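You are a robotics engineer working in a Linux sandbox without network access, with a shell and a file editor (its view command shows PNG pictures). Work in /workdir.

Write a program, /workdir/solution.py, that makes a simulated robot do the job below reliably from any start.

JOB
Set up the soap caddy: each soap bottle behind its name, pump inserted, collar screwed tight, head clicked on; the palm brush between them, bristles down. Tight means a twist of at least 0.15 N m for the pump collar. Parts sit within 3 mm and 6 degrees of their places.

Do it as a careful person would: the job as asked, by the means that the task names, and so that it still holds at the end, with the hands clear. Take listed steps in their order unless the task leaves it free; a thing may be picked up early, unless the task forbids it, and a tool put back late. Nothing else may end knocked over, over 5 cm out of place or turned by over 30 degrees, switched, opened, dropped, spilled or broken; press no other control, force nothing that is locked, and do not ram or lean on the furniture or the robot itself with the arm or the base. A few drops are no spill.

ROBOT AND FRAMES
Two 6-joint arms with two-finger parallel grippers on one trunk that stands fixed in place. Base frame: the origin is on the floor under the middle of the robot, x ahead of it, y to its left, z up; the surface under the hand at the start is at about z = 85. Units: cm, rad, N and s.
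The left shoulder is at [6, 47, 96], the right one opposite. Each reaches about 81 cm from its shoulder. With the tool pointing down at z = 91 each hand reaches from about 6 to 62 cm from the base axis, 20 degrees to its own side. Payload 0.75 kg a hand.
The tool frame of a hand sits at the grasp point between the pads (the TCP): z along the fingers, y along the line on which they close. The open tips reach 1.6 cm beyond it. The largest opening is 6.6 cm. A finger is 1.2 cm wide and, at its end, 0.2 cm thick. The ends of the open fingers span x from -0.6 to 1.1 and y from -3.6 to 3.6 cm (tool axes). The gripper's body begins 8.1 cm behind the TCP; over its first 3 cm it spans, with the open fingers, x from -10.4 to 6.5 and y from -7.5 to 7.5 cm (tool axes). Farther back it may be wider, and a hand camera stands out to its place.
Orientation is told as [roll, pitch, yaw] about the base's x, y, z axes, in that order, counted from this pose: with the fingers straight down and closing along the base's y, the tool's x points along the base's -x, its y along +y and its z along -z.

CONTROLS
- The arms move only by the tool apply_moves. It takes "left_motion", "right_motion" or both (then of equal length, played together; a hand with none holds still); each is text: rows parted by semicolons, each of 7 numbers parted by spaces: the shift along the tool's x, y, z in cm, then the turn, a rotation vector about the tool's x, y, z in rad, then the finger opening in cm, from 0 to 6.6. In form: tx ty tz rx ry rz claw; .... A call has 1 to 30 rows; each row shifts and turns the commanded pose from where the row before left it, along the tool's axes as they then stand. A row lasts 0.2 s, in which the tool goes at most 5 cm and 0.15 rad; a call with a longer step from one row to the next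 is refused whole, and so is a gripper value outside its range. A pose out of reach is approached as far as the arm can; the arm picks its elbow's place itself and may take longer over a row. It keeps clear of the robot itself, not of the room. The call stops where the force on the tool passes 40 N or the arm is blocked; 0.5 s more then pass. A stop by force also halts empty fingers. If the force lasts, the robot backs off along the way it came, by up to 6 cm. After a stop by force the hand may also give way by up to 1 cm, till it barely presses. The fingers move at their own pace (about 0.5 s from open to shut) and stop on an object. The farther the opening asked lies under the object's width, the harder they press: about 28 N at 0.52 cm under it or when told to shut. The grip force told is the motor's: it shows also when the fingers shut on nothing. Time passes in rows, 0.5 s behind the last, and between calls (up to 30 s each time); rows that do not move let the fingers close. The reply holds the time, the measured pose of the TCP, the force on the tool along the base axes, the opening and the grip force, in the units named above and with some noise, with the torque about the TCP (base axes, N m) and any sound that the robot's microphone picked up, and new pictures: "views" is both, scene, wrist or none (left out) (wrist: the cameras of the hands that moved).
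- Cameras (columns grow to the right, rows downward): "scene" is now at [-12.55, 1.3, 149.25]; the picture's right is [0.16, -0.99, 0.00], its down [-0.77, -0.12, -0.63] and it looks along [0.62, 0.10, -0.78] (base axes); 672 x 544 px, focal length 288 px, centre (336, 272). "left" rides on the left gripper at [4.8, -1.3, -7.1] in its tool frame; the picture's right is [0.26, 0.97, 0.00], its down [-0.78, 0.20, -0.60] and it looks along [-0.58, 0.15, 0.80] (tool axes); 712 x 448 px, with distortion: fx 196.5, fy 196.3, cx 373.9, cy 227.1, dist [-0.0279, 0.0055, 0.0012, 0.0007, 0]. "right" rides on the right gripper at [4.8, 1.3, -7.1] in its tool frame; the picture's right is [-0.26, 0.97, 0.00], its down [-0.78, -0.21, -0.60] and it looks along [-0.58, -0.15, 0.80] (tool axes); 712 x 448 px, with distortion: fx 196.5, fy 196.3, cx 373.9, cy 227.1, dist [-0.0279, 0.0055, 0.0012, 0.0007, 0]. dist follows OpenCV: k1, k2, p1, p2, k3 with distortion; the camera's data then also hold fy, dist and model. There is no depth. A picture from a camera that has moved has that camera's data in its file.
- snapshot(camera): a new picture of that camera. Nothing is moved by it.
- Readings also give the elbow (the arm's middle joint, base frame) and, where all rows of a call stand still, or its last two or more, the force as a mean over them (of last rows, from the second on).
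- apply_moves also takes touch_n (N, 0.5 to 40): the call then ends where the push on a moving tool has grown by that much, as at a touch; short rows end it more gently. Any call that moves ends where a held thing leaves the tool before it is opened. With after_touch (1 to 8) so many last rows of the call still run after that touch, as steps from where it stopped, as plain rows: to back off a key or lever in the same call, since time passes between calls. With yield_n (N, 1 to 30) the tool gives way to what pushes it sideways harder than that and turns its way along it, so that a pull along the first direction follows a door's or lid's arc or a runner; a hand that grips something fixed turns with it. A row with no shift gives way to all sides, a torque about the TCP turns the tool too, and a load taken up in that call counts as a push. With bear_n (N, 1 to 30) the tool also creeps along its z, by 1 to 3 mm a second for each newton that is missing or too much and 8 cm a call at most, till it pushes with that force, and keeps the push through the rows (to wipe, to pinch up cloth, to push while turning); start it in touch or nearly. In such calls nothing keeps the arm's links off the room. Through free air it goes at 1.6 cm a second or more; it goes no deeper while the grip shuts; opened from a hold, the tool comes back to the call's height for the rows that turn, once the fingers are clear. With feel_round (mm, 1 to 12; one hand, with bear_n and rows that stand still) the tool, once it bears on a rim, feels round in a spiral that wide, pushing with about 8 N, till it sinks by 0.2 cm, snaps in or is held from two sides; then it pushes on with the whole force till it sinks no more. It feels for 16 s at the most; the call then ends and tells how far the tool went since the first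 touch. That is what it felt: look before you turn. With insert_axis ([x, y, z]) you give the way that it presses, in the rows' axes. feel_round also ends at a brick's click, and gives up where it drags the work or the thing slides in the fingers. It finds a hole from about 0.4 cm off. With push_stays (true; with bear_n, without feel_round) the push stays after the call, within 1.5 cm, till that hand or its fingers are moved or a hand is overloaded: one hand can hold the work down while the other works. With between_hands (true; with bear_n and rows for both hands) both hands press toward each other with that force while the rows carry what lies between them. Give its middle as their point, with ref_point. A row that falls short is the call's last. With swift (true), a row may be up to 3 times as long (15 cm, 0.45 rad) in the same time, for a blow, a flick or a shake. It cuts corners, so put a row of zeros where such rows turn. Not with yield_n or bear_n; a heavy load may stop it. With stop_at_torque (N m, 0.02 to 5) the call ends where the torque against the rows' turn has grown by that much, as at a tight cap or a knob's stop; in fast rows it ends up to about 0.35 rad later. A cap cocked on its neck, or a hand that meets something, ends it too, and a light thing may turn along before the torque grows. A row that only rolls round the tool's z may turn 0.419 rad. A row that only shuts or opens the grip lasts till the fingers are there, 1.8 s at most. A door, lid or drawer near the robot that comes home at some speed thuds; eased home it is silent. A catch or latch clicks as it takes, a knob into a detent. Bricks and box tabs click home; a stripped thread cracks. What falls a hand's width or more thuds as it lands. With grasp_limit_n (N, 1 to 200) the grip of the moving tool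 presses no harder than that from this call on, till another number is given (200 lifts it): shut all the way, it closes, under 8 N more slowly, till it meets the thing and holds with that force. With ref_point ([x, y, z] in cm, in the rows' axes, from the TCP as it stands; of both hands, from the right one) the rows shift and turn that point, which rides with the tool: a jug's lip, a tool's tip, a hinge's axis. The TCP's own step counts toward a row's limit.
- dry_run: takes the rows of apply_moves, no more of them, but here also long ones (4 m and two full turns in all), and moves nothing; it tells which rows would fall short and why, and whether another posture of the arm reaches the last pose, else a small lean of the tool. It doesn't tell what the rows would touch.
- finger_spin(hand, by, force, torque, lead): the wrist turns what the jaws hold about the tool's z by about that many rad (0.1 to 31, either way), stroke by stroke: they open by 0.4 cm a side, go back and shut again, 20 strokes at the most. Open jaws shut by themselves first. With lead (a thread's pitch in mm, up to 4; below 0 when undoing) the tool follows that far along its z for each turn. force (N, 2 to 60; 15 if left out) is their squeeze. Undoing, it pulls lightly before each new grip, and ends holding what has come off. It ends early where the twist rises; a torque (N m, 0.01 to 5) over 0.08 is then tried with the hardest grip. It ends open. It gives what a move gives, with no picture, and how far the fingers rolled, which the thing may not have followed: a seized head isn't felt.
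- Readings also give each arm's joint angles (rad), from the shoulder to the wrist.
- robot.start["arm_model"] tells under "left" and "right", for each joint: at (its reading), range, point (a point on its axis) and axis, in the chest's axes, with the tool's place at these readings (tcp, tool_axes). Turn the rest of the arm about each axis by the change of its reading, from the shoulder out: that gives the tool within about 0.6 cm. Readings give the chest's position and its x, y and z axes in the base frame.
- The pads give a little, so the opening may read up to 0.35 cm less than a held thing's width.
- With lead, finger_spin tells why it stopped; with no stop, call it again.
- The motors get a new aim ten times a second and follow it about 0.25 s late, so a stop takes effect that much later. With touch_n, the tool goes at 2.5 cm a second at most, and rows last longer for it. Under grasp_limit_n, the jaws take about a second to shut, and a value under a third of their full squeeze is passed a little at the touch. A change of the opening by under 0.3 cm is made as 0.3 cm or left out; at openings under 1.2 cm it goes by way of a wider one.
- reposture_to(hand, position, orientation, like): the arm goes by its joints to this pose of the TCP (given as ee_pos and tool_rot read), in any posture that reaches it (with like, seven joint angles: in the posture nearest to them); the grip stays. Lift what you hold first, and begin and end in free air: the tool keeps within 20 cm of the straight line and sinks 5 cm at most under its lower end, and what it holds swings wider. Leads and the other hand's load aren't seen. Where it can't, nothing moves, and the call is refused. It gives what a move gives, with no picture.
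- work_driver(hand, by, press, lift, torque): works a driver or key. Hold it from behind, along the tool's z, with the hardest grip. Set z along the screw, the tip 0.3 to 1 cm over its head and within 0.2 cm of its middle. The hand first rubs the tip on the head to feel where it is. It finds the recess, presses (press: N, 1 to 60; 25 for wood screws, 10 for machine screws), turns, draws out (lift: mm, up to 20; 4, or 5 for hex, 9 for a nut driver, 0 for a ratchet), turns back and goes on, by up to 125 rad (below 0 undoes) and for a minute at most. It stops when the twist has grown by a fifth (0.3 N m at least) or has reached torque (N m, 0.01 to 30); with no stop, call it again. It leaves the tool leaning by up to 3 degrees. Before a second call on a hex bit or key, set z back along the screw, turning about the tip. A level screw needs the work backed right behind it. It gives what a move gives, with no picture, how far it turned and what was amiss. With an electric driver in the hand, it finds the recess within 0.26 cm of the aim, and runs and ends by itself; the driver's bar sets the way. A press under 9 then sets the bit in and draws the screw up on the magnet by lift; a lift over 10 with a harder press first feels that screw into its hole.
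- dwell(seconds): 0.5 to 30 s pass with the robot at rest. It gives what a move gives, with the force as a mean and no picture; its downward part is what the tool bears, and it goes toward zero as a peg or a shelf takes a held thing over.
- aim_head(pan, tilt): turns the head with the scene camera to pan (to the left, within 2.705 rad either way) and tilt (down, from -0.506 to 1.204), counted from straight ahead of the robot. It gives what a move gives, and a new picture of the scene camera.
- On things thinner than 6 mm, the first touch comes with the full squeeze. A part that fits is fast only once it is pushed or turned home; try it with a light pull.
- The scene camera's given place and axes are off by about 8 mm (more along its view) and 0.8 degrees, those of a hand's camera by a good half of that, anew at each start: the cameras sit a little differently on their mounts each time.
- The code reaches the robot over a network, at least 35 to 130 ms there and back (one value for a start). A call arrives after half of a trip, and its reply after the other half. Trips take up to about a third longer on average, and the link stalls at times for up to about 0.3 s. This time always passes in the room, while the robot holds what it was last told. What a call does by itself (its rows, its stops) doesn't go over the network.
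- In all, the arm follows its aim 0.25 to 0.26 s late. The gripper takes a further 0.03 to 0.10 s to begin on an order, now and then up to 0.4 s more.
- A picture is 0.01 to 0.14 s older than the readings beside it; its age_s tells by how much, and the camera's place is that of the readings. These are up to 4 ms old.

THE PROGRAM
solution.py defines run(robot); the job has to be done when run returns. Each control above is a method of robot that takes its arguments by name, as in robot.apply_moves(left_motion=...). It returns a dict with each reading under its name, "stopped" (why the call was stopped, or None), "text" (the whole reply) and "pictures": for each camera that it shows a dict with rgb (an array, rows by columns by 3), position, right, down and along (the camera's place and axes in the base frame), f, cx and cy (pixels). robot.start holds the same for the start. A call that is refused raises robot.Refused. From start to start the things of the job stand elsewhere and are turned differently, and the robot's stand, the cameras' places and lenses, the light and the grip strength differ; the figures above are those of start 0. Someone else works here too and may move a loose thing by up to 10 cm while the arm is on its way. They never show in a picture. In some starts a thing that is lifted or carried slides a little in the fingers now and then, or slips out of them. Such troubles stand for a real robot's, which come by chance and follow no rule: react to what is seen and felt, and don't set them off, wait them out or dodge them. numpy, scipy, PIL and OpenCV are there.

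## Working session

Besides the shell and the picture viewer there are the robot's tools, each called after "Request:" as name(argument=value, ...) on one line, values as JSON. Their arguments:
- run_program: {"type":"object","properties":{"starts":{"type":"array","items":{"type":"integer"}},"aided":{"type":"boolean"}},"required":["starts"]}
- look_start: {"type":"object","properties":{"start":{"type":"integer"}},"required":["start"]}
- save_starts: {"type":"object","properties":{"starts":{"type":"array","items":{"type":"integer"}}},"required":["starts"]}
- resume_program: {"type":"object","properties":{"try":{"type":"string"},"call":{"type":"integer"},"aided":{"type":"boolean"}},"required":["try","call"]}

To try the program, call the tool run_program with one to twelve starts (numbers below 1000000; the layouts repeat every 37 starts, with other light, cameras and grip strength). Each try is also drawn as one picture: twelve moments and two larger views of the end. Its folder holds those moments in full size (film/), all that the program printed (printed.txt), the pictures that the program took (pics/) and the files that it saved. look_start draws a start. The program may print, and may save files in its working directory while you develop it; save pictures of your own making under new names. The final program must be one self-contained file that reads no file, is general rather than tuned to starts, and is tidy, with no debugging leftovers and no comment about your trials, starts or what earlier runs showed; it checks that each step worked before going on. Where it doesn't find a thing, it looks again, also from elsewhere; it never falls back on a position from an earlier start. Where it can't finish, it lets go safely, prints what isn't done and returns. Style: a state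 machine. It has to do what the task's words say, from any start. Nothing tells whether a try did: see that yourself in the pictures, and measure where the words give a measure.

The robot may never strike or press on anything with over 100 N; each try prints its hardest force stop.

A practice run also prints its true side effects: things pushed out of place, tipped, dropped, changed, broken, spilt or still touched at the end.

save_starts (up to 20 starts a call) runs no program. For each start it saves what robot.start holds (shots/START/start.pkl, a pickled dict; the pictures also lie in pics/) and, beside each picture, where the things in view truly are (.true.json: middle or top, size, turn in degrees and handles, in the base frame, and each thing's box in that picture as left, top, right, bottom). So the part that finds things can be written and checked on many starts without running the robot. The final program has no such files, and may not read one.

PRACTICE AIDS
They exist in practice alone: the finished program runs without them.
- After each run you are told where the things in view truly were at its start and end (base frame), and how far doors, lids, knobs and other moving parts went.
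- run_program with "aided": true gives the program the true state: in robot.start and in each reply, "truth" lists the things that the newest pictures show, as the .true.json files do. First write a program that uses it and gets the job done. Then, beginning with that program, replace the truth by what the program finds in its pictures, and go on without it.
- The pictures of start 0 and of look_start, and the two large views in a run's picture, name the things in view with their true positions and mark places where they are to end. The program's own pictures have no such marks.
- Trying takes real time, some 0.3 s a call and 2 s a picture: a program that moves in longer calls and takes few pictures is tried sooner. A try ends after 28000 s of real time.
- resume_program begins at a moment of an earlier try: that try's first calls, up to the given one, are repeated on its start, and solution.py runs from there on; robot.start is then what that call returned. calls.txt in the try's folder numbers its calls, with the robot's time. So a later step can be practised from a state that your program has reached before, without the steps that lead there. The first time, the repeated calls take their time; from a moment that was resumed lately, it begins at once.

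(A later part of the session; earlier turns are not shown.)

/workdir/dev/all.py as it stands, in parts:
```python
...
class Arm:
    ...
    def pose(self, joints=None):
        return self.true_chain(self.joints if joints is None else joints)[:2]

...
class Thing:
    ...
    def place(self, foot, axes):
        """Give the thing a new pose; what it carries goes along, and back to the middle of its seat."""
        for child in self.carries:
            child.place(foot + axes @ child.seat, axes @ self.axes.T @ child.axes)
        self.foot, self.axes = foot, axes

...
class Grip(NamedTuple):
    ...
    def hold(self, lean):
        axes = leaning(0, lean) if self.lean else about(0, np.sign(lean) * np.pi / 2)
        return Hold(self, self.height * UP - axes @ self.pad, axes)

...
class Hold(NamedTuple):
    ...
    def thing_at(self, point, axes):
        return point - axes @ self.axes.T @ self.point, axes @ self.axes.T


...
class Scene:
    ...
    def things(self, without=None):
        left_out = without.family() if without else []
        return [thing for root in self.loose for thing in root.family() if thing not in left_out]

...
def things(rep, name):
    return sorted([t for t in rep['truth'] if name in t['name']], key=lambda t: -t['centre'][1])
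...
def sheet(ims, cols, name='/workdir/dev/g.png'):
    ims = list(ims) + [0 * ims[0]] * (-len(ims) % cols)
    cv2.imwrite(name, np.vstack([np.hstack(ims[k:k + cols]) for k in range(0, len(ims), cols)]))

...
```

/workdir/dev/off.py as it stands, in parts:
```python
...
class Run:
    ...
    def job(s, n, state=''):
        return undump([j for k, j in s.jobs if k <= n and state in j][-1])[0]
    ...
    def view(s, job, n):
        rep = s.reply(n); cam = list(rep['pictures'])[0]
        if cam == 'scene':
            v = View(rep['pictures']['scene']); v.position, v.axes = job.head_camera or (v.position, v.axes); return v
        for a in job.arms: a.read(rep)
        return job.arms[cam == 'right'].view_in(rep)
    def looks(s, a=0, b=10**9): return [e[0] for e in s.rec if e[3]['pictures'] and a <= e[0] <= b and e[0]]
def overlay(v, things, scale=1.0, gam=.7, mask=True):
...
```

```bash
cd /workdir && sed -n 361,700p src/g_job.py
```

```text
            moved = Thing(part.kind, place.foot())
            if part.kind == self.step.kind:
                onward = self.way_to_seat(moved, obstacles, 3.0)
            else:
                onward = plan_twist(self.arms, moved, collar_on(moved), obstacles + [moved])
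            if onward.cost < best[0]:
                way = plan_transfer(picks, moved, obstacles, DEPTH[part.kind] + 1.5 if place.base else 2.0)
                best = min(best, (way.cost + onward.cost, way, place), key=lambda entry: entry[0])
            if best[0] < 6:
                break
        if best[1] is None:
            raise Setback(f"no hand can bring the {part.kind} to where it is needed")
        return self.begin(part, *best[1:])

    def turn_over(self, part):
        """Plan to stand a fallen part on a free spot; or else to lay it on its side there, or to bring it there as it lies."""
        near = WITHIN_REACH + [0, 0.4 * part.foot[1]]
        spots, others = self.scene.free_spots(self.overview, 5.0 + part.shape.height / 4, near)[:7], self.scene.things(part)
        stages = [STANDING] * (part.kind != "insert") + [LYING] * (part.tilt() > 2.3) + [[None]]
        for obstacles in (others, [thing for thing in others if thing.shape.height > 2.5]):
            picks = plan_picks(self.arms, part, part.entry_in(GRIPS), obstacles, 3.0)
            for tips in stages:
                options = []
                for spot, tip in product(spots, tips):
                    attitude = (lambda hold: part.axes) if tip is None else partial(Hold.tipped, angle=tip)
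                    way = plan_transfer(picks, Thing(part.kind, spot), others, 2.0, lambda hold: hold.laid(attitude(hold), part.shape))
                    if way.cost < 14:
                        options.append((way.cost + 3 * (tip or 0), way, Place(None, spot, attitude(way.spun_hold()))))
                if options:
                    return self.begin(part, *min(options, key=lambda option: option[0])[1:])
        raise Setback(f"no hand can take the {part.kind} as it lies")

    # States: seeking a part

    def seek(self):
        """Look for a missing part from above: where it was last, where the head's camera hints at it, then all over."""
        part, searched = self.scene.missing[0], []
        seats = self.free_seats(BOTTLES if part.kind in BOTTLES else [part.kind])
        hints = self.scene.guesses(part.kind, self.overview, WORK_MIDDLE, WORK_EXTENT)
        hints = [pose.middle() for _, pose in sorted(hints, key=lambda hint: -hint[0])[:3]]
        for spot in [part.middle(), *hints, *(seat.foot() for seat in seats), *product((38, 58), (0, 20, -20, 40), [0])]:
            spot = np.r_[spot[:2], COUNTER]
            if any(norm(spot - other) < 5 for other in searched):
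                continue
            searched.append(spot)
            score, pose = self.look_down(part, spot, 12.0, COUNTER + 18, seats)
            if score > HOPEFUL:
                score, pose = self.look_down(part, np.r_[pose.middle()[:2], COUNTER], 2.5, COUNTER + 10 + 0.6 * part.shape.height, seats)
                if score > CONVINCING:
                    self.scene.regain(part, pose, seats)
                    return State.CHOOSE
        self.scene.missing.remove(part)
        self.setbacks[self.step] += 2
        raise Setback(f"no {part.kind} is in sight")

    def look_down(self, part, spot, extent, floor, seats):
        """Look at the counter round a spot from several sides. Returns the part's likeliest pose, and how likely it is."""
        marks, views = spot + circle(1, 0.7 * extent + part.shape.height / 3, np.arange(12.0)), []
        for arm in sorted(self.arms, key=lambda arm: norm(arm.shoulder - spot)):
            postures, _ = lookouts(arm, marks, self.scene.things(), floor, self.setbacks[self.step])
            if len(postures) and len(views) < 3:
                self.park(arm.partner)
                for posture in spread_out(arm, postures, spot, 4):
                    with suppress(Setback):
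                        self.go(arm, posture)
                        views.append(arm.look())
        return self.scene.identify(part, views, spot, extent, seats) if len(views) > 1 else (0.0, part)

    # States: moving a part

    def pick(self):
        if not self.grasp(self.part):
            return State.CHOOSE
        self.take_up(self.way.arm, self.part)
        return State.CARRY

    def grasp(self, part):
        """Close the fingers on a part. Returns False if it has moved so far that a new plan is needed."""
        arm, way, grip = self.way.arm, self.way, self.way.hold.grip
        planned_point, planned_axes = way.tool_on(part)
        self.park(arm.partner)
        arm.opening = grip.opening
        views = self.watch(arm, part, *way.tool_on(part, 5.0))
        for back in (BACK_OFF, 3.0):
            if not views:
                self.lose_sight_of(part)
            point, axes = way.tool_on(part)
            if norm(point - planned_point) > 2.5 or norm(turn_vector(axes @ planned_axes.T)) > 0.35:
                return False
            if back == BACK_OFF:
                self.go(arm, arm.postures(*way.tool_on(part, back)))
            else:
                arm.follow(arm.line(*way.tool_on(part, back), step=1.5))
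                views = views if self.scene.locate(part, views + [arm.look()]) else None
        if not views:
            self.lose_sight_of(part)
        if norm(way.tool_on(part)[0] - point) > 1.0:
            self.back_away(arm, way.away)
            return False
        point, axes = way.tool_on(part)
        arm.follow(arm.line(point, axes), rest=1)
        arm.settle(point, axes, 0.18, 0.2, 3)
        arm.grip(0)
        if abs(arm.gap - grip.width) > 0.6 or arm.gap < SHUT:
            raise Setback(f"the fingers did not close on the {part.kind}")
        return True

    def lose_sight_of(self, part):
        if self.scene.lineage(part)[0].kind != "caddy":
            self.scene.lose(part)
        raise Setback(f"the {part.kind} is not where it was seen")

    def take_up(self, arm, part):
        """Note how the fingers hold the part, and lift it clear."""
        view, rise, grip = arm.look(), self.rise_of(part), self.way.hold.grip
        point, axes = arm.pose()
        centred = part.moved(axes[:, 1] * ((point - part.on_axis(grip.height)) @ axes[:, 1] + grip.pad[1]))
        _, pose = fit(centred, [view], self.scene.others(part), (0.04, 0.06, 0.04, 0.01, 0.01, 0.05), axes, grip.height, narrowing(9))
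        part.place(pose.foot, pose.axes)
        self.scene.remove(part)
        self.scene.held, self.hold = part, Hold(grip, part.local(point), part.axes.T @ axes)
        self.likeness = traced(part, view)
        arm.follow(arm.line(point + rise * UP, axes))

    def carry(self):
        arm, part, depth = self.way.arm, self.part, self.entry_depth()
        way = plan_approach(arm, self.goal(), self.final_hold(), self.scene.things(), depth + 1.5, False)
        if np.isinf(way.cost) or not self.likeness:
            return self.put_down()
        self.way = way
        if self.place.base:
            point, axes = way.tool_on(self.goal())
            if not self.watch(arm, self.place.base, point + (depth + 2.0) * UP, axes):
                raise Setback(f"the seat of the {part.kind} is not where it was seen")
            if norm(way.tool_on(self.goal())[0] - point) > 2.0:
                return State.CARRY
        return State.SEAT

    def put_down(self):
        """Choose a free spot for the part in the hand."""
        arm, part = self.way.arm, self.part
        spots = self.scene.free_spots(self.overview, part.shape.radius + 2.0, WITHIN_REACH + [0, 12 * arm.side])[:20]
        for most, tip, spot in product((5, 14), STANDING * (part.kind != "insert") + LYING, spots):
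            self.place = Place(None, spot, self.hold.tipped(tip))
            way = plan_approach(arm, self.goal(), self.final_hold(), self.scene.things(), self.entry_depth() + 2.0, False)
            if way.cost < most + 9 * (tip == 0):
                self.way = way
                return State.SEAT
        raise Setback(f"there is no place for the {part.kind}")

    def seat(self):
        arm, part, base, depth = self.way.arm, self.part, self.place.base, self.entry_depth()
        precision, slack = SEATING.get(part.kind, LOOSE_FIT) if base else (0.2, 1.5 + depth)
        nudges = np.r_[0, 0, [1.7] * 4, 3.0, 3.0][:, None] * precision * circle(0, 1, 2.4 * np.arange(8))
        point, axes = self.way.tool_on(self.goal())
        self.go(arm, arm.postures(point + (depth + 2.0) * UP, axes))
        for nudge in nudges:
            view = self.look(arm)
            if base:
                self.scene.refine(base, view)
            point, axes = self.way._replace(hold=self.final_hold()).tool_on(self.goal())
            point = point + nudge
            over = point + (min(depth, 2.8 if part.kind == "collar" else depth) + 0.6) * UP
            arm.follow(arm.line(point + (depth + 0.8) * UP, axes), rest=1)
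            arm.follow(arm.line(over, axes), rest=1)
            arm.settle(over, axes, precision, 0.35, 6)
            arm.heard = ""
            if self.lower(arm, point, axes) < slack:
                part.fast = bool(base) and part.kind == "head" and self.press(arm)
                return State.LET_GO
            arm.relax()
            arm.follow(arm.line(point + (depth + 1.5) * UP, axes))
        if not base:
            raise Setback(f"the {part.kind} cannot be put down")
        self.setbacks[self.step] += 1
        return self.put_down()

    def let_go(self):
        arm, part, (base, point, attitude) = self.way.arm, self.part, self.place
        arm.relax()
        part.place(*self.hold.thing_at(*arm.pose()))
        arm.grip(self.hold.grip.opening)
        if not base and (part.fallen or attitude[2, 2] < 1 or not self.likeness):
            self.setbacks[self.step] += 1
            self.scene.lose(part)
            self.back_away(arm, self.way.away, BACK_OFF)
            return State.SURVEY
        self.scene.held, part.set_aside = None, part.kind != self.step.kind
        if base:
            base.take(part, point)
        else:
            part.straighten(point)
            self.scene.loose.append(part)
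        share, rise = self.inspect(arm, part)
        if base and (share < 0.2 or rise > 1.3):
            self.scene.lose(part)
            raise Setback(f"the {part.kind} does not sit in its place")
        return State.SURVEY

    def inspect(self, arm, part):
        """Draw the hand back from a part. Returns how well the part shows, and how far it stands above its place."""
        self.back_away(arm, self.way.away, 3.0)
        view, others = arm.look(), self.scene.others(part)
        share, pose = max((fit(part.moved(rise * UP), [view], others, (0.15, 0.15, 0.2, 0.02, 0.02, 0.05)) for rise in (0, 0.6, 1.5)),
                          key=lambda result: result[0] - 0.1 * abs(result[1].foot[2] - part.foot[2]))
        self.back_away(arm, self.way.away, BACK_OFF - 3.0)
        return share, pose.foot[2] - part.foot[2]

    # States: making parts fast

    def brace(self):
        if np.isinf(self.twist.cost):
            raise Setback("the hands cannot both reach the bottle")
        bottle, way = self.scene.one(self.step.bottle), self.twist.brace
        arm, turner = way.arm, self.twist.turner
        planned = bottle.middle()
        arm.opening, turner.arm.opening = OPEN, COLLAR_GRIP.opening
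        self.go(arm, arm.postures(*way.tool_on(Thing(bottle.kind, bottle.foot), 7.0)))
        if not self.scene.locate(bottle, [arm.look()]):
            raise Setback("the bottle is not where it was seen")
        if norm(bottle.middle() - planned) > 2.0:
            return State.SURVEY
        point, axes = way.tool_on(Thing(bottle.kind, bottle.foot))
        arm.follow(arm.line(point, axes), rest=1)
        arm.settle(point, axes, 0.15, 0.3, 3)
        arm.grip(0)
        if abs(arm.gap - BOTTLE_GRIP.width) > 0.6:
            raise Setback("the fingers did not close on the bottle")
        arm.follow(arm.joints[None], rest=1, push=6.0)
        self.go(turner.arm, turner.arm.postures(*turner.tool_on(collar_on(bottle), 6.0)))
        view = turner.arm.look()
        for thing in (bottle, bottle.part("insert")):
            self.scene.refine(thing, view)
        return State.SCREW

    def take_collar(self, way, collar):
        """Close the fingers on a collar, higher up if they catch the bottle, and lower if they miss."""
        for _ in range(3):
            way.arm.settle(*way.tool_on(collar), 0.2, 0.2, 3)
            way.arm.grip(0)
            excess = way.arm.gap - COLLAR_GRIP.width
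            if abs(excess) < 0.4:
                return
            way.arm.grip(COLLAR_GRIP.opening)
            collar.place(collar.foot + 0.3 * np.sign(excess) * UP, collar.axes)
        raise Setback("the fingers did not close on the collar")

    def screw(self):
        _, brace, turner, last_spin = self.twist
        arm, bottle, collar = turner.arm, self.scene.one(self.step.bottle), self.seated(self.step)
        home = collar_on(bottle, 0.5)
        spins, pitch = np.linspace(turner.spin, last_spin, int((turner.spin - last_spin) / 0.07) + 2, retstep=True)
        arm.follow(arm.line(*turner.tool_on(home)), rest=1)
        most = max(collar.turned, THREAD_TURN) + 1.5 * np.pi
        while not collar.fast and collar.turned < most:
            self.take_collar(turner, home)
            stroke, done = arm.solve(*turner.hold.spun(spins).tool_on(home), arm.joints), 1
            arm.anchor()
            while done < len(stroke) and not collar.fast:
                rows = stroke[done:done + max(3, int((collar.turned - 0.93 * THREAD_TURN) / pitch))]
                arm.follow(rows, rest=2, touching=True, push=4.0)
                done, collar.turned = done + len(rows), collar.turned - len(rows) * pitch
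                collar.fast = (arm.torque[2] - brace.arm.torque[2]) / 2 > TWIST_WANTED
            arm.relax()
            arm.grip(COLLAR_GRIP.opening)
            if not collar.fast:
                arm.follow(stroke[-2::-1][len(stroke) % 2::2], rest=1)
        self.back_away(arm, -arm.pose()[1][:, 2])
        self.park(arm)
        brace.arm.relax()
        brace.arm.grip(OPEN)
        self.back_away(brace.arm, brace.away, 7.0)
        if not collar.fast:
            raise Setback("the collar does not get tight")
        bottle.part("insert").take(collar, (SEAT_HEIGHT["collar"] - THREAD_TRAVEL) * UP)
        return State.SURVEY

    def click(self):
        """Take hold of a head that sits on its stem without having clicked, and press it home."""
        head, grip, (insert, seat, _) = self.seated(self.step), GRIPS["head"][0], self.seat_of(self.step)
        insert.take(head, seat + CLICK_TRAVEL * UP)
        self.way = min((plan_approach(arm, head, grip.hold(lean), self.scene.things(head), 1.0, True)
                        for arm, lean in product(self.arms, LEANS[:5])), key=lambda way: way.cost)
        if np.isinf(self.way.cost):
            raise Setback("no hand can reach the head")
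        if not self.grasp(head):
            return State.CHOOSE
        arm = self.way.arm
        arm.heard = ""
        head.fast = self.press(arm)
        arm.relax()
        arm.grip(grip.opening)
        insert.take(head, seat)
        share, rise = self.inspect(arm, head)
        head.fast = head.fast or (share > GOOD_SHARE and rise < CLICK_TRAVEL / 2)
        if not head.fast:
            raise Setback("the head does not click on")
        return State.SURVEY

    # States: ending

    def free_hand(self, arm):
        if arm.opening == 0 and not len(self.load_of(arm)):
            arm.relax()
            arm.grip(min(OPEN, arm.gap + 2.5))
            self.back_away(arm, -arm.pose()[1][:, 2], 5.0)

    def recover(self):
        """Free the hands, but keep hold of a part that is being carried."""
        if self.scene.held and self.way.arm.gap < SHUT:
            self.part.place(*self.hold.thing_at(*self.way.arm.pose()))
            self.scene.lose(self.part)
        for arm in self.arms:
            self.free_hand(arm)
        return State.SURVEY if self.steps else State.FIND_CADDY

    def finish(self):
        """Set down what is still held, clear the hands, and tell what is left undone."""
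        with suppress(Setback, self.robot.Refused):
            if self.scene.held:
                self.put_down()
                self.seat()
                self.let_go()
        for arm in self.arms:
            with suppress(Setback, self.robot.Refused):
                self.free_hand(arm)
                self.park(arm)
        for step in self.steps or ["set up the caddy"]:
            if not self.steps or not self.is_done(step):
                print(f"Not done: {step}")
        return State.DONE


def run(robot):
    Job(robot).run()
```

```bash
cd /workdir && cat dev/harness.py dev/inject.py dev/off.py dev/res.sh dev/ed.py dev/y1.py; cat dev/devlib.py
```

```text
# ---- development harness
import io, os, traceback, zlib
class _P(pickle.Pickler):
    def persistent_id(s, o):
        if isinstance(o, Rec): return ('robot',)
        if isinstance(o, Shape): return ('shape', next(k for k, v in SHAPES.items() if v is o))
        if isinstance(o, type) and globals().get(o.__name__) is o and o.__module__ == View.__module__: return ('class', o.__name__)
class _U(pickle.Unpickler):
    def persistent_load(s, k):
        return s.robot if k[0] == 'robot' else SHAPES[k[1]] if k[0] == 'shape' else globals()[k[1]]
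def _vget(s):
    d = {k: v for k, v in s.__dict__.items() if k not in ('colour', 'channels', 'rgb', 'free')}
    d['_png'] = cv2.imencode('.jpg', s.rgb, [1, 97])[1]; d['_free'] = cv2.imencode('.png', np.uint8(s.free))[1]; return d
def _vset(s, d):
    s.rgb = cv2.imdecode(d.pop('_png'), 1); s.free = np.float32(cv2.imdecode(d.pop('_free'), 0)); s.__dict__.update(d)
    s.colour = cv2.GaussianBlur(s.rgb.astype(np.float32), (0, 0), 0.7); s.channels = {}
View.__getstate__, View.__setstate__ = _vget, _vset
Arm.__getstate__ = lambda s: {k: v for k, v in s.__dict__.items() if k != 'reply'}
def dump(o, path):
    with open(path, 'wb') as f: _P(f).dump(o)
def undump(path, robot=None):
    u = _U(open(path, 'rb')); u.robot = robot; return u.load()
def true_foot(t):
    k = KINDS[t['name']]; c = np.array(t['centre'], float)
    if k == 'head': a = np.radians(t['yaw'] - 90); c = c - 1.2 * np.array([np.cos(a), np.sin(a), 0])
    return np.r_[c[:2], t['foot_top_z'][0]]
def versus(rep, th):
    ts = [t for t in rep.get('truth') or [] if KINDS.get(t['name']) == th.kind]
    if not ts: return ''
    t = min(ts, key=lambda t: norm(true_foot(t) - th.foot)); e = np.r_[(th.middle() - true_foot(t))[:2], th.foot[2] - true_foot(t)[2]] * 10
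    if norm(e) > 130: return f'{th.kind}:?'
    yaw = ''
    if th.kind in ('caddy', 'stand', 'head'):
        p = 360 if th.kind == 'head' else 180
        yaw = ' y%.0f' % ((np.degrees(np.arctan2(th.axes[1, 0], th.axes[0, 0])) - t['yaw'] + (90 if th.kind == 'head' else 0) + p / 2) % p - p / 2)
    return f"{th.kind}:{e[0]:.1f},{e[1]:.1f},{e[2]:.1f}{yaw}" + (f" t{t.get('tilt')}" if (t.get('tilt') or 0) > 1.5 else '')
def spy(owner, name, after):
    old = getattr(owner, name) if isinstance(owner, type) else owner[name]
    def new(*a, **k):
        r = old(*a, **k); after(r, *a, **k); return r
    setattr(owner, name, new) if isinstance(owner, type) else owner.__setitem__(name, new)
R = None
def say(*a): log(f'  [{R.n if R else 0}]', *a)
def install(robot):
    global R
    R = robot
    spy(Scene, 'locate', lambda r, s, th, views: say('locate', r, len(views), *[versus(R.seen, t) for t in s.lineage(th)]))
    spy(Scene, 'refine', lambda r, s, th, v: say('refine', versus(R.seen, th)))
    spy(Scene, 'take_stock', lambda r, s, v: say('stock', *[versus(R.seen, t) for t in s.things()]))
    spy(Job, 'check_hold', lambda r, j, a, v: say('hold', a.gap, bool(j.likeness), versus(R.seen, j.scene.held), 'tilt %.1f' % np.degrees(j.scene.held.tilt())))
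    spy(Job, 'lower', lambda r, j, a, p, ax: say('lower', round(r, 2), 'xy', (a.pose()[0] - p)[:2], 'F', a.force))
    spy(Job, 'press', lambda r, j, a: say('press', r, 'F', a.force))
    spy(Arm, 'follow', lambda r, a, path, rest=0, touching=False, push=0: push and say('follow', a.name, a.pose()[0].round(2), 'yaw %.0f' % np.degrees(np.arctan2(*a.pose()[1][1::-1, 1])), a.gap, 'F', a.force, 'T', a.torque, a.partner.torque, a.heard))
    spy(Job, 'inspect', lambda r, j, a, p: say('inspect', np.round(r, 2), versus(R.seen, p)))
    spy(Arm, 'grip', lambda r, a, o: say('grip', a.name, o, a.gap))
    spy(globals(), 'name_evidence', lambda r, *a: say('names', round(r, 3)))
    if VERBOSE: spy(globals(), 'fit', lambda r, th, views, *a, **k: say('   fit', round(r[0], 2), len(views), versus(R.seen, r[1])))
VERBOSE = True
def run(robot):
    robot = Rec(robot); install(robot)
    resume = open('/workdir/dev/resume.txt').read().split() if RESUMING else None
    if resume:
        job, first = undump(resume[0], robot); robot.n = int(os.path.basename(resume[0]).split('_')[1].split('.')[0])
        for a in job.arms: a.read(robot.start)
        first = State[resume[1] if len(resume) > 1 else first]
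    else:
        job, first = Job(robot), None
    t0 = time.process_time()
    for st in State:
        name = st.name.lower()
        if hasattr(Job, name):
            def wrapped(self, old=getattr(Job, name), st=st):
                log(f'[{robot.n}] {st.name} {self.step or ""} t={robot.last.get("clock")} cpu={time.process_time() - t0:.0f}')
                if st.name not in ('PLAN',): dump((self, st.name), f'job_{robot.n}.{st.name}.pkl')
                if STOP(self, st): return State.DONE
                try: return old(self)
                except (Setback, robot.Refused) as e:
                    log('  SETBACK', e, [f'{f.name}:{f.lineno}' for f in traceback.extract_tb(e.__traceback__)][1:]); raise
            setattr(Job, name, wrapped)
    try: job.run(first) if first else job.run()
    except Exception: log(traceback.format_exc()); print(traceback.format_exc()[-700:])
    log(f'end [{robot.n}] t={robot.last.get("clock")} cpu={time.process_time() - t0:.0f}')
RESUMING = False
STOP = lambda job, st: False
# dev only: let go of a carried part now and then, to exercise the recovery
_call, _take_up, INJ = Arm.call, Job.take_up, dict(count=0, at=None, left=None, job=None)
def _tu(job, arm, part):
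    if INJ['at'] is None:
        INJ['rng'] = np.random.default_rng(int(abs(job.arms[0].given_mount[0][0]) * 1e7 + abs(job.robot.start['left_ee_pos'][0]) * 100 + SEED) % 100003)
        INJ['at'] = list(INJ['rng'].choice(9, DROPS, replace=False)); INJ['done'] = set()
    key = job.step; INJ['left'] = None
    if key not in INJ['done'] and part.kind == key.kind:
        INJ['done'].add(key); INJ['left'] = int(INJ['rng'].integers(4, 26)) + 4 * (part.kind == 'insert') if INJ['count'] in INJ['at'] else None; INJ['count'] += 1
    INJ['job'] = job; _take_up(job, arm, part)
def _c(arm, rows, **o):
    job = INJ['job']
    if INJ['left'] is not None and job.scene.held and arm is job.way.arm and arm.opening == 0:
        if INJ['left'] < len(rows) and len(rows) > 1:
            k, INJ['left'] = INJ['left'], None
            _call(arm, rows[:k] + [r.rsplit(' ', 1)[0] + ' %.1f' % min(6.6, arm.gap + 1.5) for r in rows[k:k + 2]])
            _call(arm, ['0 0 0 0 0 0 0'] * 3); arm.forget_command()
            log('  INDUCED DROP', job.scene.held.kind, arm.pose()[0].round(1), arm.gap); raise Setback('the held thing left the tool (test)')
        INJ['left'] = max(0, INJ['left'] - len(rows))

    return _call(arm, rows, **o)
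Arm.call, Job.take_up = _c, _tu
import sys, glob; sys.path.insert(0, '/workdir/dev')
from all import *
import all as A
class Run:
    def __init__(s, name, start='*'):
        s.dir = glob.glob(f'/workdir/runs/{int(name):03d}_start{start}')[0]; s.rec = load_rec(s.dir); s.first = 0
        js = sorted(glob.glob(s.dir + '/job_*.pkl'), key=os.path.getmtime); s.jobs = [(int(os.path.basename(j)[4:].split('.')[0]), j) for j in js]
        s.by = {e[0]: e for e in s.rec}
    def job(s, n, state=''):
        return undump([j for k, j in s.jobs if k <= n and state in j][-1])[0]
    def reply(s, n): return rec_reply(s.by[n])
    def view(s, job, n):
        rep = s.reply(n); cam = list(rep['pictures'])[0]
        if cam == 'scene':
            v = View(rep['pictures']['scene']); v.position, v.axes = job.head_camera or (v.position, v.axes); return v
        for a in job.arms: a.read(rep)
        return job.arms[cam == 'right'].view_in(rep)
    def looks(s, a=0, b=10**9): return [e[0] for e in s.rec if e[3]['pictures'] and a <= e[0] <= b and e[0]]
def overlay(v, things, scale=1.0, gam=.7, mask=True):
    im = (255 * (v.rgb / 255.) ** gam).astype(np.uint8)[..., ::-1].copy()
    if mask: im[v.free < .5] = im[v.free < .5] * .6 + [50, 0, 0]
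    im = cv2.resize(im, None, fx=scale, fy=scale, interpolation=cv2.INTER_CUBIC if scale > 1 else cv2.INTER_AREA)
    for t in things:
        p = t.outline(v, [o for o in things if o is not t])[0]
        if not len(p): continue
        p = p[v.sees(p)] if len(p) else p
        if not len(p): continue
        for a, b in (v.project(p) + .5) * scale - .5: cv2.circle(im, (int(a * 16), int(b * 16)), 12, (0, 0, 255), -1, cv2.LINE_AA, 4)
    return im
def trace(r, j, name, a, b, ref=np.zeros(3)):
    arm = j.arms[name == 'right']
    for n in range(a, b + 1):
        if n not in r.by or name + '_ee_pos' not in r.by[n][3]: continue
        e = r.by[n]; arm.read(e[3]); p, ax = arm.pose()
        print(n, (p - ref).round(2), 'gap', arm.gap, 'F', arm.force.round(1), 'T', arm.torque, 'q', arm.joints.round(2), 'rows', len(e[2].get(name + '_motion', '').split(';')) * (name + '_motion' in e[2]), e[3].get('heard', ''), list(e[3]['pictures']))

Thing.fallen = False
#!/bin/bash
# res.sh run call STATE [python lines]
cd /workdir; d=$(ls -d runs/$1); f=$(ls $d/job_$2.$3.pkl) || exit 1; echo /workdir/$f > dev/resume.txt; shift 3
bash dev/build.sh "RESUMING = True" "$@"; echo $d
def sub(p, *pairs):
    p='/workdir/src/'+p; s=open(p).read()
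    for a,b in pairs:
        assert s.count(a)==1,(p,a,s.count(a))
        s=s.replace(a,b)
    open(p,'w').write(s)
def cut(p,a,b,new=''):
    p='/workdir/src/'+p; s=open(p).read(); i=s.index(a); j=s.index(b,i) if b else len(s); open(p,'w').write(s[:i]+new+s[j:])
# where dropped things went, and how the search went
from off import *
import re
for d in sorted(glob.glob(f'/workdir/runs/{sys.argv[1]}_start*')):
    if len(sys.argv)>2 and d.split('start')[1] not in sys.argv[2:]: continue
    r=Run(int(sys.argv[1]),d.split('start')[1]); n=0; L=open(d+'/log.txt').read().split('\n')
    for i,l in enumerate(L):
        m=re.match(r'\s*\[(\d+)\]',l)
        if m: n=int(m[1])
        if 'SETBACK' in l and ('left the tool' in l or 'slid' in l):
            j=r.job(n); kind=j.part.kind; rec=[k for k,f in r.jobs if k>=n and 'RECOVER' in f][0]; j=r.job(rec,'RECOVER')
            sk=[k for k,f in r.jobs if k>=rec and ('SEEK' in f)]; sk=sk[0] if sk else rec
            known=[t for t in r.job(sk).scene.things() if t.kind==kind]
            ts=[t for k in r.looks(sk-3,sk+30) for t in r.by[k][3]['truth'] if KINDS.get(t['name'])==kind and all(norm(np.array(t['centre'])-q.middle())>2.5 for q in known)]
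            t=ts[0] if ts else None
            print(d[-7:],rec,kind,'slid' if 'slid' in l else 'drop','natural'*('test' not in l),'from',j.hold.thing_at(*j.way.arm.pose())[0].round(0),'->',t and (t['centre'],t.get('tilt')),'seek at',sk)


import pickle, time
np.set_printoptions(precision=3, suppress=True, linewidth=170)
def log(*a): print(*a, file=open('log.txt', 'a'))
class Rec:
    def __init__(s, robot):
        s._r = robot; s.start = robot.start; s.Refused = robot.Refused; s.n = 0; s.last = s.seen = robot.start; s.f = open('rec.pkl', 'wb'); s.dump('start', {}, robot.start)
    def dump(s, name, kw, rep):
        r = dict(rep); r['pictures'] = {c: {k: v for k, v in p.items() if k != 'rgb'} for c, p in (rep.get('pictures') or {}).items()}
        pickle.dump((s.n, name, kw, r), s.f); s.f.flush()
    def __getattr__(s, name):
        def call(**kw):
            rep = getattr(s._r, name)(**kw); s.n += 1; s.dump(name, kw, rep); s.last = rep
            if rep.get('pictures'): s.seen = rep
            return rep
        return call
def things(rep, name):
    return sorted([t for t in rep['truth'] if name in t['name']], key=lambda t: -t['centre'][1])
def save_state(arms, extra=None, name='state.pkl'):
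    pickle.dump(([{k: v for k, v in a.__dict__.items() if k not in ('robot', 'reply')} for a in arms], extra), open(name, 'wb'))
def load_state(robot, path):
    st, extra = pickle.load(open(path, 'rb')); arms = []
    for d in st:
        a = Arm.__new__(Arm); a.__dict__.update(d); a.robot = robot; arms.append(a)
        if robot: a.read(robot.start)
    return arms, extra
def load_rec(run):
    import glob, os
    out = []; f = open(run + '/rec.pkl', 'rb')
    try:
        while True: out.append(pickle.load(f))
    except EOFError: pass
    files = {c: sorted(glob.glob(f'{run}/pics/*_{c}.png'), key=lambda p: int(os.path.basename(p).split('_')[0])) for c in ('left', 'right', 'scene')}
    used = dict.fromkeys(files, 0)
    for n, name, kw, rep in out:
        for c, p in rep['pictures'].items():
            p['file'] = files[c][used[c]] if used[c] < len(files[c]) else None; used[c] += 1
    return out
def rec_reply(entry):
    n, name, kw, rep = entry; rep = dict(rep)
    rep['pictures'] = {c: dict(p, rgb=cv2.imread(p['file'])[..., ::-1].copy()) for c, p in rep['pictures'].items()}
    return rep
def tr(t): return {k: v for k, v in t.items() if k not in ('box', 'name')}
def state(a, tag=''):
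    p, ax = a.pose()
    log(f'[{a.robot.n}] {tag:10s}', a.name[0], p.round(2), 'gap', a.gap, 'gf', a.reply[a.name + '_finger_force'], 'F', a.force, 'T', a.reply[a.name + '_ft_torque'], (a.reply['stopped'] or '')[:70], a.reply.get('sound', '') or '')
def truth(robot, *names):
    rep = robot.snapshot(camera='scene')
    for n in names:
        for t in things(rep, n): log('   ', t['name'], t['centre'], 'yaw', t.get('yaw'), 'tilt', t.get('tilt'), t['foot_top_z'], {k: v for k, v in t.items() if k not in ('name', 'centre', 'yaw', 'tilt', 'foot_top_z', 'size', 'box')} or '')
    return rep
def hole(caddy, k): return np.r_[caddy[:2] + 7.5 * k * np.array([np.cos(caddy[2]), np.sin(caddy[2])]), 85.4]
def brief(robot, near, *names):
    rep = robot.snapshot(camera='scene'); out = ''
    for n in names:
        ts = things(rep, n)
        if not ts: out += f' | {n} unseen'; continue
        t = min(ts, key=lambda t: norm(np.array(t['centre'][:2]) - near[:2])); out += f" | {n} {t['centre']} y{t.get('yaw'):.0f} t{t.get('tilt')} {t['foot_top_z']}"
    log('     ', out); return rep
KINDS = {'soap caddy': 'caddy', 'pump stand': 'stand', 'dish soap bottle': 'dish bottle', 'hand soap bottle': 'hand bottle', 'pump insert': 'insert', 'pump collar': 'collar', 'pump head': 'head', 'palm brush': 'brush', 'scrubbing brush': 'scrubber'}
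def true_things(ts):
    out = []
    for t in ts:
        if t['name'] in KINDS:
            k = KINDS[t['name']]; yaw = np.radians(t['yaw'] - (90 if k == 'head' else 0)); ax = about_z(yaw)
            out.append(Thing(k, np.r_[t['centre'][:2], t['foot_top_z'][0]] - (1.2 * ax[:, 0] if k == 'head' else 0), ax))
    return out
def closeup(v, thing, others=(), size=300, span=None, gam=.7, centre=None):
    """upright virtual view of a thing with its outline"""
    c = thing.on_axis(thing.shape.height / 2) if centre is None else centre; span = span or max(thing.shape.height / 2, thing.shape.radius) * 1.25
    z = unit(c - v.position); x = unit(cross(z, UP)); y = cross(z, x); U, V = np.meshgrid(np.linspace(-span, span, size), np.linspace(-span, span, size))
    px = v.project(c + U[..., None] * x + V[..., None] * y).astype(np.float32)
    im = (255 * (cv2.remap(v.rgb, px[..., 0], px[..., 1], cv2.INTER_CUBIC) / 255.) ** gam).astype(np.uint8)[..., ::-1].copy()
    p = thing.outline(v, others)[0]; p = p[v.sees(p)]; d = p - v.position; d = d * (norm(c - v.position) / (d @ z))[:, None]
    for a, b in zip(d @ x, d @ y): cv2.circle(im, (int(((a + span) / 2 / span * (size - 1)) * 16), int(((b + span) / 2 / span * (size - 1)) * 16)), 12, (0, 0, 255), -1, cv2.LINE_AA, 4)
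    return im
def sheet(ims, cols, name='/workdir/dev/g.png'):
    ims = list(ims) + [0 * ims[0]] * (-len(ims) % cols)
    cv2.imwrite(name, np.vstack([np.hstack(ims[k:k + cols]) for k in range(0, len(ims), cols)]))

class Still:
    def __init__(s, start): s.start = start
def old_arms(run='/workdir/runs/009_start1'):
    st, caddy = pickle.load(open(run + '/state.pkl', 'rb')); start = rec_reply(load_rec(run)[0]); arms = []
    for d in st:
        a = Arm(Still(start), d['name']); a.errors = d['errors']; a.given_mount = d['given_mount']; arms.append(a)
    return arms, caddy
```

```bash
cd /workdir && python3 dev/y1.py 030 | cut -c1-260
```

```text
_start0 92 insert drop  from [ 52. -10. 101.] -> ([60.4, -12.6, 86.3], 83) seek at 99
_start1 61 dish bottle drop  from [40.  8. 95.] -> ([40.2, 8.3, 93.8], 0) seek at 66
_start1 314 collar drop  from [ 44.  11. 103.] -> ([102.9, 13.9, 86.7], 90) seek at 319
start10 129 collar drop  from [ 48.   5. 103.] -> ([45.7, 3.8, 88.9], 0) seek at 134
start10 383 insert drop natural from [48. -5. 99.] -> ([48.9, -19.1, 86.0], 84) seek at 388
start10 891 brush drop  from [ 44. -23. 100.] -> ([52.5, -34.5, 87.2], 92) seek at 896
start10 1002 brush slid natural from [46.  2. 87.] -> ([33.8, 10.9, 87.2], 92) seek at 1023
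start10 1049 brush drop natural from [32. 12. 98.] -> ([32.5, 13.0, 87.2], 92) seek at 1054
_start2 138 collar drop  from [ 50.   4. 103.] -> ([53.7, 2.8, 86.4], 1) seek at 143
_start2 306 hand bottle drop  from [42. 17. 91.] -> ([43.7, 18.2, 90.8], 0) seek at 311
_start4 490 head drop  from [ 45. -11. 102.] -> ([67.4, -13.6, 86.4], 91) seek at 495
_start4 694 brush drop  from [ 27. -41.  92.] -> ([-28.5, -3.3, 2.2], 92) seek at 699
_start5 298 insert drop  from [ 52. -19.  99.] -> ([52.3, -21.1, 94.4], 25) seek at 303
_start6 56 dish bottle drop  from [53. 10. 92.] -> ([37.3, 11.7, 90.8], 0) seek at 75
_start6 59 dish bottle slid natural from [53. 10. 92.] -> ([37.3, 11.7, 90.8], 0) seek at 75
_start6 441 collar drop  from [38. 21. 91.] -> ([18.7, 19.7, 1.7], 90) seek at 446
_start7 354 collar drop  from [35. 20. 98.] -> ([35.3, 20.2, 85.9], 0) seek at 359
_start7 594 head drop  from [ 42.   1. 102.] -> ([30.3, 5.8, 86.1], 0) seek at 599
_start8 245 hand bottle drop  from [45.  5. 92.] -> ([55.2, 10.7, 88.0], 90) seek at 250
_start8 647 brush drop  from [ 39.  15. 105.] -> ([37.4, 15.5, 88.7], 0) seek at 652
_start9 93 insert drop  from [ 50. -15.  99.] -> ([47.5, -9.7, 88.7], 90) seek at 98
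_start9 434 hand bottle slid natural from [ 49. -11.  88.] -> ([40.0, 19.0, 87.6], 90) seek at 463
_start9 1058 brush slid natural from [50. -5. 89.] -> ([36.5, -3.5, 87.2], 92) seek at 1075
_start9 1167 brush slid natural from [49. -4. 88.] -> ([45.2, 14.8, 87.2], 92) seek at 1185
```

```bash
cd /workdir && grep -v "^  \[.*\(fit\|hold\|follow\)" runs/030_start0/log.txt | awk '/INDUCED/{f=1} f' | cut -c1-220 | head -70
```

```text
  INDUCED DROP insert [ 52.1 -10.9 111.8] 0.0
  SETBACK the held thing left the tool (test) ['carry:1946', 'watch:1665', 'go:1588', 'travel:402', 'new:2278', 'follow:394', 'send:361', '_c:2340']
[92] RECOVER seat the insert of the dish bottle t=191.0 cpu=20
  [94] grip right 2.5 2.5
[95] SURVEY seat the insert of the dish bottle t=194.9 cpu=20
  [99] stock caddy:-2.0,5.4,-0.1 y-0 dish bottle:-2.8,7.0,-0.1 stand:-1.3,6.0,-0.0 y-0 insert:-1.4,6.3,-0.0 hand bottle:-6.0,7.0,0.0 brush:0.0,6.0,0.0 collar:-1.0,5.5,0.0 collar:-3.1,5.8,0.0 head:0.1,4.7,0.0 y1 head:0.0,
[99] CHOOSE seat the insert of the dish bottle t=None cpu=21
[99] SEEK seat the insert of the dish bottle t=None cpu=21
[115] CHOOSE seat the insert of the dish bottle t=270.5 cpu=61
[115] PLAN seat the insert of the dish bottle t=270.5 cpu=61
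[115] PICK seat the insert of the dish bottle t=270.5 cpu=63
  [117] locate True 1 insert:-3.2,3.7,33.6 t83
  [119] locate True 2 insert:-3.4,4.0,34.0 t83
  [122] locate True 3 insert:-3.5,4.0,34.3 t83
  [127] grip right 0 0.0
  SETBACK the fingers did not close on the insert ['pick:1885', 'grasp:1918']
[127] RECOVER seat the insert of the dish bottle t=303.2 cpu=65
  [129] grip right 2.5 2.45
[130] SURVEY seat the insert of the dish bottle t=307.1 cpu=65
  [132] stock caddy:2.0,7.4,-0.1 y3 dish bottle:-1.8,8.0,-0.1 stand:-1.3,6.0,-0.0 y-0 insert:-1.4,6.3,-0.0 hand bottle:-6.0,7.0,0.0 brush:0.0,6.0,0.0 collar:-1.0,5.5,0.0 collar:-3.1,5.8,0.0 head:0.1,4.7,0.0 y1 head:0.0,7
[132] CHOOSE seat the insert of the dish bottle t=None cpu=66
[132] PLAN seat the insert of the dish bottle t=None cpu=66
[132] PICK seat the insert of the dish bottle t=None cpu=66
  [134] locate True 1 insert:-3.1,7.0,34.3 t83
  [137] locate True 2 insert:-3.1,6.7,34.7 t83
  [139] grip right 0 0.97
[141] CARRY seat the insert of the dish bottle t=326.1 cpu=67
  [143] locate True 1 caddy:2.0,7.4,-0.1 y3 dish bottle:-2.7,7.7,-0.3
  [145] locate True 2 caddy:2.0,7.4,-0.1 y3 dish bottle:-3.3,7.0,-0.3
[145] SEAT seat the insert of the dish bottle t=334.1 cpu=68
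  [149] refine dish bottle:-3.3,7.0,-0.3
  [158] lower 6.44 xy [-0.108  0.317] F [1.1 0.4 4.7]
  [161] refine dish bottle:-3.3,7.0,-0.3
  [172] lower 6.37 xy [-0.03   0.142] F [-0.1 -0.1  5.3]
  [175] refine dish bottle:-3.3,7.0,-0.3
  [192] lower 0.39 xy [-0.027  0.15 ] F [1.  0.5 6.7]
[192] LET_GO seat the insert of the dish bottle t=396.8 cpu=68
  [194] grip right 2.6 2.58
  [197] inspect [0.33 0.14] insert:-98.2,-39.0,49.7 t84
[197] SURVEY seat the insert of the dish bottle t=402.7 cpu=68
  [201] stock caddy:2.0,7.4,-0.1 y3 dish bottle:-2.3,6.0,-0.3 insert:-98.2,-39.0,49.7 t84 stand:-1.3,6.0,-0.0 y-0 insert:-1.4,6.3,-0.0 hand bottle:-6.0,7.0,0.0 brush:0.0,6.0,0.0 collar:-1.0,5.5,0.0 collar:-3.1,5.8,0.0 he
[201] CHOOSE seat the insert of the dish bottle t=None cpu=69
[201] PLAN seat the collar of the dish bottle t=None cpu=70
[201] PICK seat the collar of the dish bottle t=None cpu=70
  [203] locate True 1 collar:-4.1,6.0,0.1
  [205] locate True 2 collar:-2.0,5.3,-1.2
  [208] locate True 3 collar:-1.9,5.2,-1.2
  [210] grip left 0 3.35
[212] CARRY seat the collar of the dish bottle t=427.5 cpu=71
  [214] locate True 1 caddy:-2.1,5.9,0.1 y1 dish bottle:-2.1,4.9,-0.2 insert:-100.9,-39.8,49.7 t84
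  [216] locate False 2 caddy:-2.1,6.1,0.0 y1 dish bottle:-2.3,5.0,-0.1 insert:-98.3,-40.0,49.9 t84
  SETBACK the seat of the collar is not where it was seen ['carry:1947']
[216] RECOVER seat the collar of the dish bottle t=433.0 cpu=72
[216] SURVEY seat the collar of the dish bottle t=433.0 cpu=72
  [217] stock caddy:-2.1,6.1,0.0 y1 dish bottle:-2.3,5.0,-0.1 insert:-98.3,-40.0,49.9 t84 stand:-1.3,6.0,-0.0 y-0 insert:-1.4,6.3,-0.0 hand bottle:-6.0,7.0,0.0 brush:0.0,6.0,0.0 collar:-3.1,5.8,0.0 head:0.1,4.7,0.0 y1 he
[217] CARRY seat the collar of the dish bottle t=None cpu=72
  [219] locate False 1 caddy:-1.8,6.9,-0.0 y1 dish bottle:-1.7,5.8,-0.4 insert:-97.7,-39.2,49.6 t84
  [221] locate False 2 caddy:-1.9,6.8,0.2 y1 dish bottle:-2.1,5.7,-0.1 insert:-98.2,-39.3,49.9 t84
  SETBACK the seat of the collar is not where it was seen ['carry:1947']
[221] RECOVER seat the collar of the dish bottle t=438.9 cpu=73
[221] SURVEY seat the collar of the dish bottle t=438.9 cpu=73
  [222] stock caddy:-1.9,6.8,0.2 y1 dish bottle:-2.1,5.7,-0.1 insert:-98.2,-39.3,49.9 t84 stand:-1.3,6.0,-0.0 y-0 insert:-1.4,6.3,-0.0 hand bottle:-6.0,7.0,0.0 brush:0.0,6.0,0.0 collar:-3.1,5.8,0.0 head:0.1,4.7,0.0 y1 he
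[222] CARRY seat the collar of the dish bottle t=None cpu=74
  [224] locate False 1 caddy:-2.5,6.9,0.2 y1 dish bottle:-2.3,5.4,-0.2 insert:-98.3,-39.6,49.8 t84
  [226] locate False 2 caddy:-2.4,6.3,-0.3 y1 dish bottle:-2.1,5.3,-0.5 insert:-98.1,-39.7,49.5 t84
  SETBACK the seat of the collar is not where it was seen ['carry:1947']
[226] RECOVER seat the collar of the dish bottle t=444.7 cpu=75
[226] SURVEY seat the collar of the dish bottle t=444.7 cpu=75
  [227] stock caddy:-2.4,6.3,-0.3 y1 dish bottle:-2.1,5.3,-0.5 insert:-98.1,-39.7,49.5 t84 stand:-1.3,6.0,-0.0 y-0 insert:-1.4,6.3,-0.0 hand bottle:-6.0,7.0,0.0 brush:0.0,6.0,0.0 collar:-3.1,5.8,0.0 head:0.1,4.7,0.0 y1 h
[227] CARRY seat the collar of the dish bottle t=None cpu=75
```

```bash
cd /workdir && awk '/^\[132\] PICK/{f=1} /^\[201\] PLAN/{f=0} f' runs/030_start0/log.txt | cut -c1-160; cat > dev/v1.py <<'E'
# v1.py run start looks... : pictures with the believed things
from off import *
r=Run(int(sys.argv[1]),sys.argv[2]); ims=[]
for n in map(int,sys.argv[3:]):
    j=r.job(n); v=r.view(j,n); th=j.scene.things()
    if j.scene.held and v.arm is j.way.arm: j.scene.held.place(*j.hold.thing_at(*v.arm.pose())); th+=[j.scene.held]
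    im=overlay(v,th,1.0); im=cv2.resize(im,(712,448)); cv2.putText(im,str(n),(8,24),0,.8,(0,255,255),2); ims.append(im)
sheet(ims,2)
E
cd dev && python3 -c "
from off import *
r=Run(30,0); print(r.looks(128,200))"
```

```text
[132] PICK seat the insert of the dish bottle t=None cpu=66
  [134]    fit 0.73 1 insert:-1.9,4.6,33.9 t83
  [134]    fit 0.82 1 insert:-3.1,7.0,34.3 t83
  [134] locate True 1 insert:-3.1,7.0,34.3 t83
  [137]    fit 0.76 2 insert:-3.1,6.7,34.7 t83
  [137]    fit 0.74 2 insert:-3.0,6.5,34.7 t83
  [137] locate True 2 insert:-3.1,6.7,34.7 t83
  [139] grip right 0 0.97
  [140]    fit 0.62 1 insert:-3.1,6.9,34.3 t83
[141] CARRY seat the insert of the dish bottle t=326.1 cpu=67
  [143]    fit 0.79 1 insert:-8.8,5.4,16.1 t24
  [143]    fit 0.87 1 insert:-7.4,6.3,13.4 t24
  [143]    fit 0.76 1 insert:-2.0,8.2,4.4 t24
  [143]    fit 0.85 1 insert:-8.6,5.8,15.2 t24
  [143]    fit 0.85 1 insert:-6.1,6.6,8.5 t24
  [143]    fit 0.81 1 insert:-4.4,7.2,6.7 t24
  [143]    fit 0.86 1 insert:-8.9,5.7,15.9 t24
  [143]    fit 0.64 1 insert:-6.2,6.3,5.8 t24
  [143]    fit 0.62 1 insert:-3.6,7.5,3.4 t24
  [143]    fit 0.66 1 insert:-8.3,5.4,9.0 t24
  [143] hold 0.97 True insert:-8.8,5.4,16.1 t24 tilt 37.2
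  [143]    fit 0.04 1 caddy:1.4,7.3,-0.1 y4
  [143]    fit 0.04 1 caddy:1.4,7.3,-0.1 y4
  [143]    fit 0.85 1 dish bottle:-2.7,7.7,-0.3
  [143]    fit 0.85 1 dish bottle:-2.7,7.7,-0.3
  [143] locate True 1 caddy:2.0,7.4,-0.1 y3 dish bottle:-2.7,7.7,-0.3
  [145]    fit 0.85 1 insert:-10.4,4.2,3.2 t6
  [145] hold 0.97 True insert:-10.4,4.2,3.2 t6 tilt 18.8
  [145]    fit 0.04 2 caddy:1.4,7.3,-0.1 y4
  [145]    fit 0.04 2 caddy:1.4,7.3,-0.1 y4
  [145]    fit 0.86 2 dish bottle:-3.2,7.0,-0.3
  [145]    fit 0.89 2 dish bottle:-3.3,7.0,-0.3
  [145] locate True 2 caddy:2.0,7.4,-0.1 y3 dish bottle:-3.3,7.0,-0.3
[145] SEAT seat the insert of the dish bottle t=334.1 cpu=68
  [149]    fit 0.91 1 insert:-10.1,4.4,-0.3 t13
  [149] hold 0.97 True insert:-10.1,4.4,-0.3 t13 tilt 0.5
  [149]    fit 0.0 1 dish bottle:-3.3,7.0,-0.3
  [149] refine dish bottle:-3.3,7.0,-0.3
  [158] lower 6.44 xy [-0.108  0.317] F [1.1 0.4 4.7]
  [161]    fit 0.81 1 insert:-9.4,4.2,-0.7 t13
  [161]    fit 0.9 1 insert:-8.5,4.8,-0.5 t13
  [161]    fit 0.84 1 insert:-3.0,7.0,-1.0 t13
  [161]    fit 0.9 1 insert:-9.1,4.5,-0.7 t13
  [161]    fit 0.79 1 insert:-8.7,4.7,-3.9 t13
  [161]    fit 0.84 1 insert:-5.3,6.1,-2.5 t13
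  [161]    fit 0.8 1 insert:-12.6,3.1,-1.6 t13
  [161]    fit 0.6 1 insert:-8.9,4.7,-8.1 t13
  [161]    fit 0.64 1 insert:-6.6,5.6,-7.1 t13
  [161]    fit 0.58 1 insert:-11.4,3.7,-8.7 t13
  [161] hold 0.97 True insert:-9.4,4.2,-0.7 t13 tilt 0.2
  [161]    fit 0.0 1 dish bottle:-3.3,7.0,-0.3
  [161] refine dish bottle:-3.3,7.0,-0.3
  [172] lower 6.37 xy [-0.03   0.142] F [-0.1 -0.1  5.3]
  [175]    fit 0.47 1 insert:-11.0,3.1,-0.7 t16
  [175]    fit 0.89 1 insert:-10.9,3.8,-0.6 t16
  [175]    fit 0.88 1 insert:-9.3,4.4,0.1 t16
  [175]    fit 0.89 1 insert:-11.4,3.6,-0.7 t16
  [175]    fit 0.8 1 insert:-8.4,4.9,-3.4 t16
  [175]    fit 0.83 1 insert:-7.1,5.4,-2.8 t16
  [175]    fit 0.89 1 insert:-12.4,3.2,-1.0 t16
  [175]    fit 0.6 1 insert:-10.0,4.3,-8.3 t16
  [175]    fit 0.69 1 insert:-6.7,5.7,-6.6 t16
  [175]    fit 0.58 1 insert:-12.1,3.4,-8.0 t16
  [175] hold 0.97 True insert:-10.9,3.8,-0.6 t16 tilt 1.6
  [175]    fit 0.0 1 dish bottle:-3.3,7.0,-0.3
  [175] refine dish bottle:-3.3,7.0,-0.3
  [192] lower 0.39 xy [-0.027  0.15 ] F [1.  0.5 6.7]
[192] LET_GO seat the insert of the dish bottle t=396.8 cpu=68
  [194] grip right 2.6 2.58
  [196]    fit 0.33 1 insert:-98.0,-39.2,51.1 t84
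  [196]    fit 0.27 1 insert:-97.8,-38.0,56.6 t84
  [196]    fit 0.2 1 insert:-98.1,-38.6,65.1 t84
  [197] inspect [0.33 0.14] insert:-98.2,-39.0,49.7 t84
[197] SURVEY seat the insert of the dish bottle t=402.7 cpu=68
  [201] stock caddy:2.0,7.4,-0.1 y3 dish bottle:-2.3,6.0,-0.3 insert:-98.2,-39.0,49.7 t84 stand:-1.3,6.0,-0.0 y-0 insert:-1.4,6.3,-0.0 hand bottle:-6.0,7.0,0.0 
[201] CHOOSE seat the insert of the dish bottle t=None cpu=69
[132, 134, 137, 140, 143, 145, 149, 161, 175, 196]
```

```bash
cd /workdir/dev && python3 v1.py 30 0 140 143 145 149 175 196
```

```text
(no output)
```

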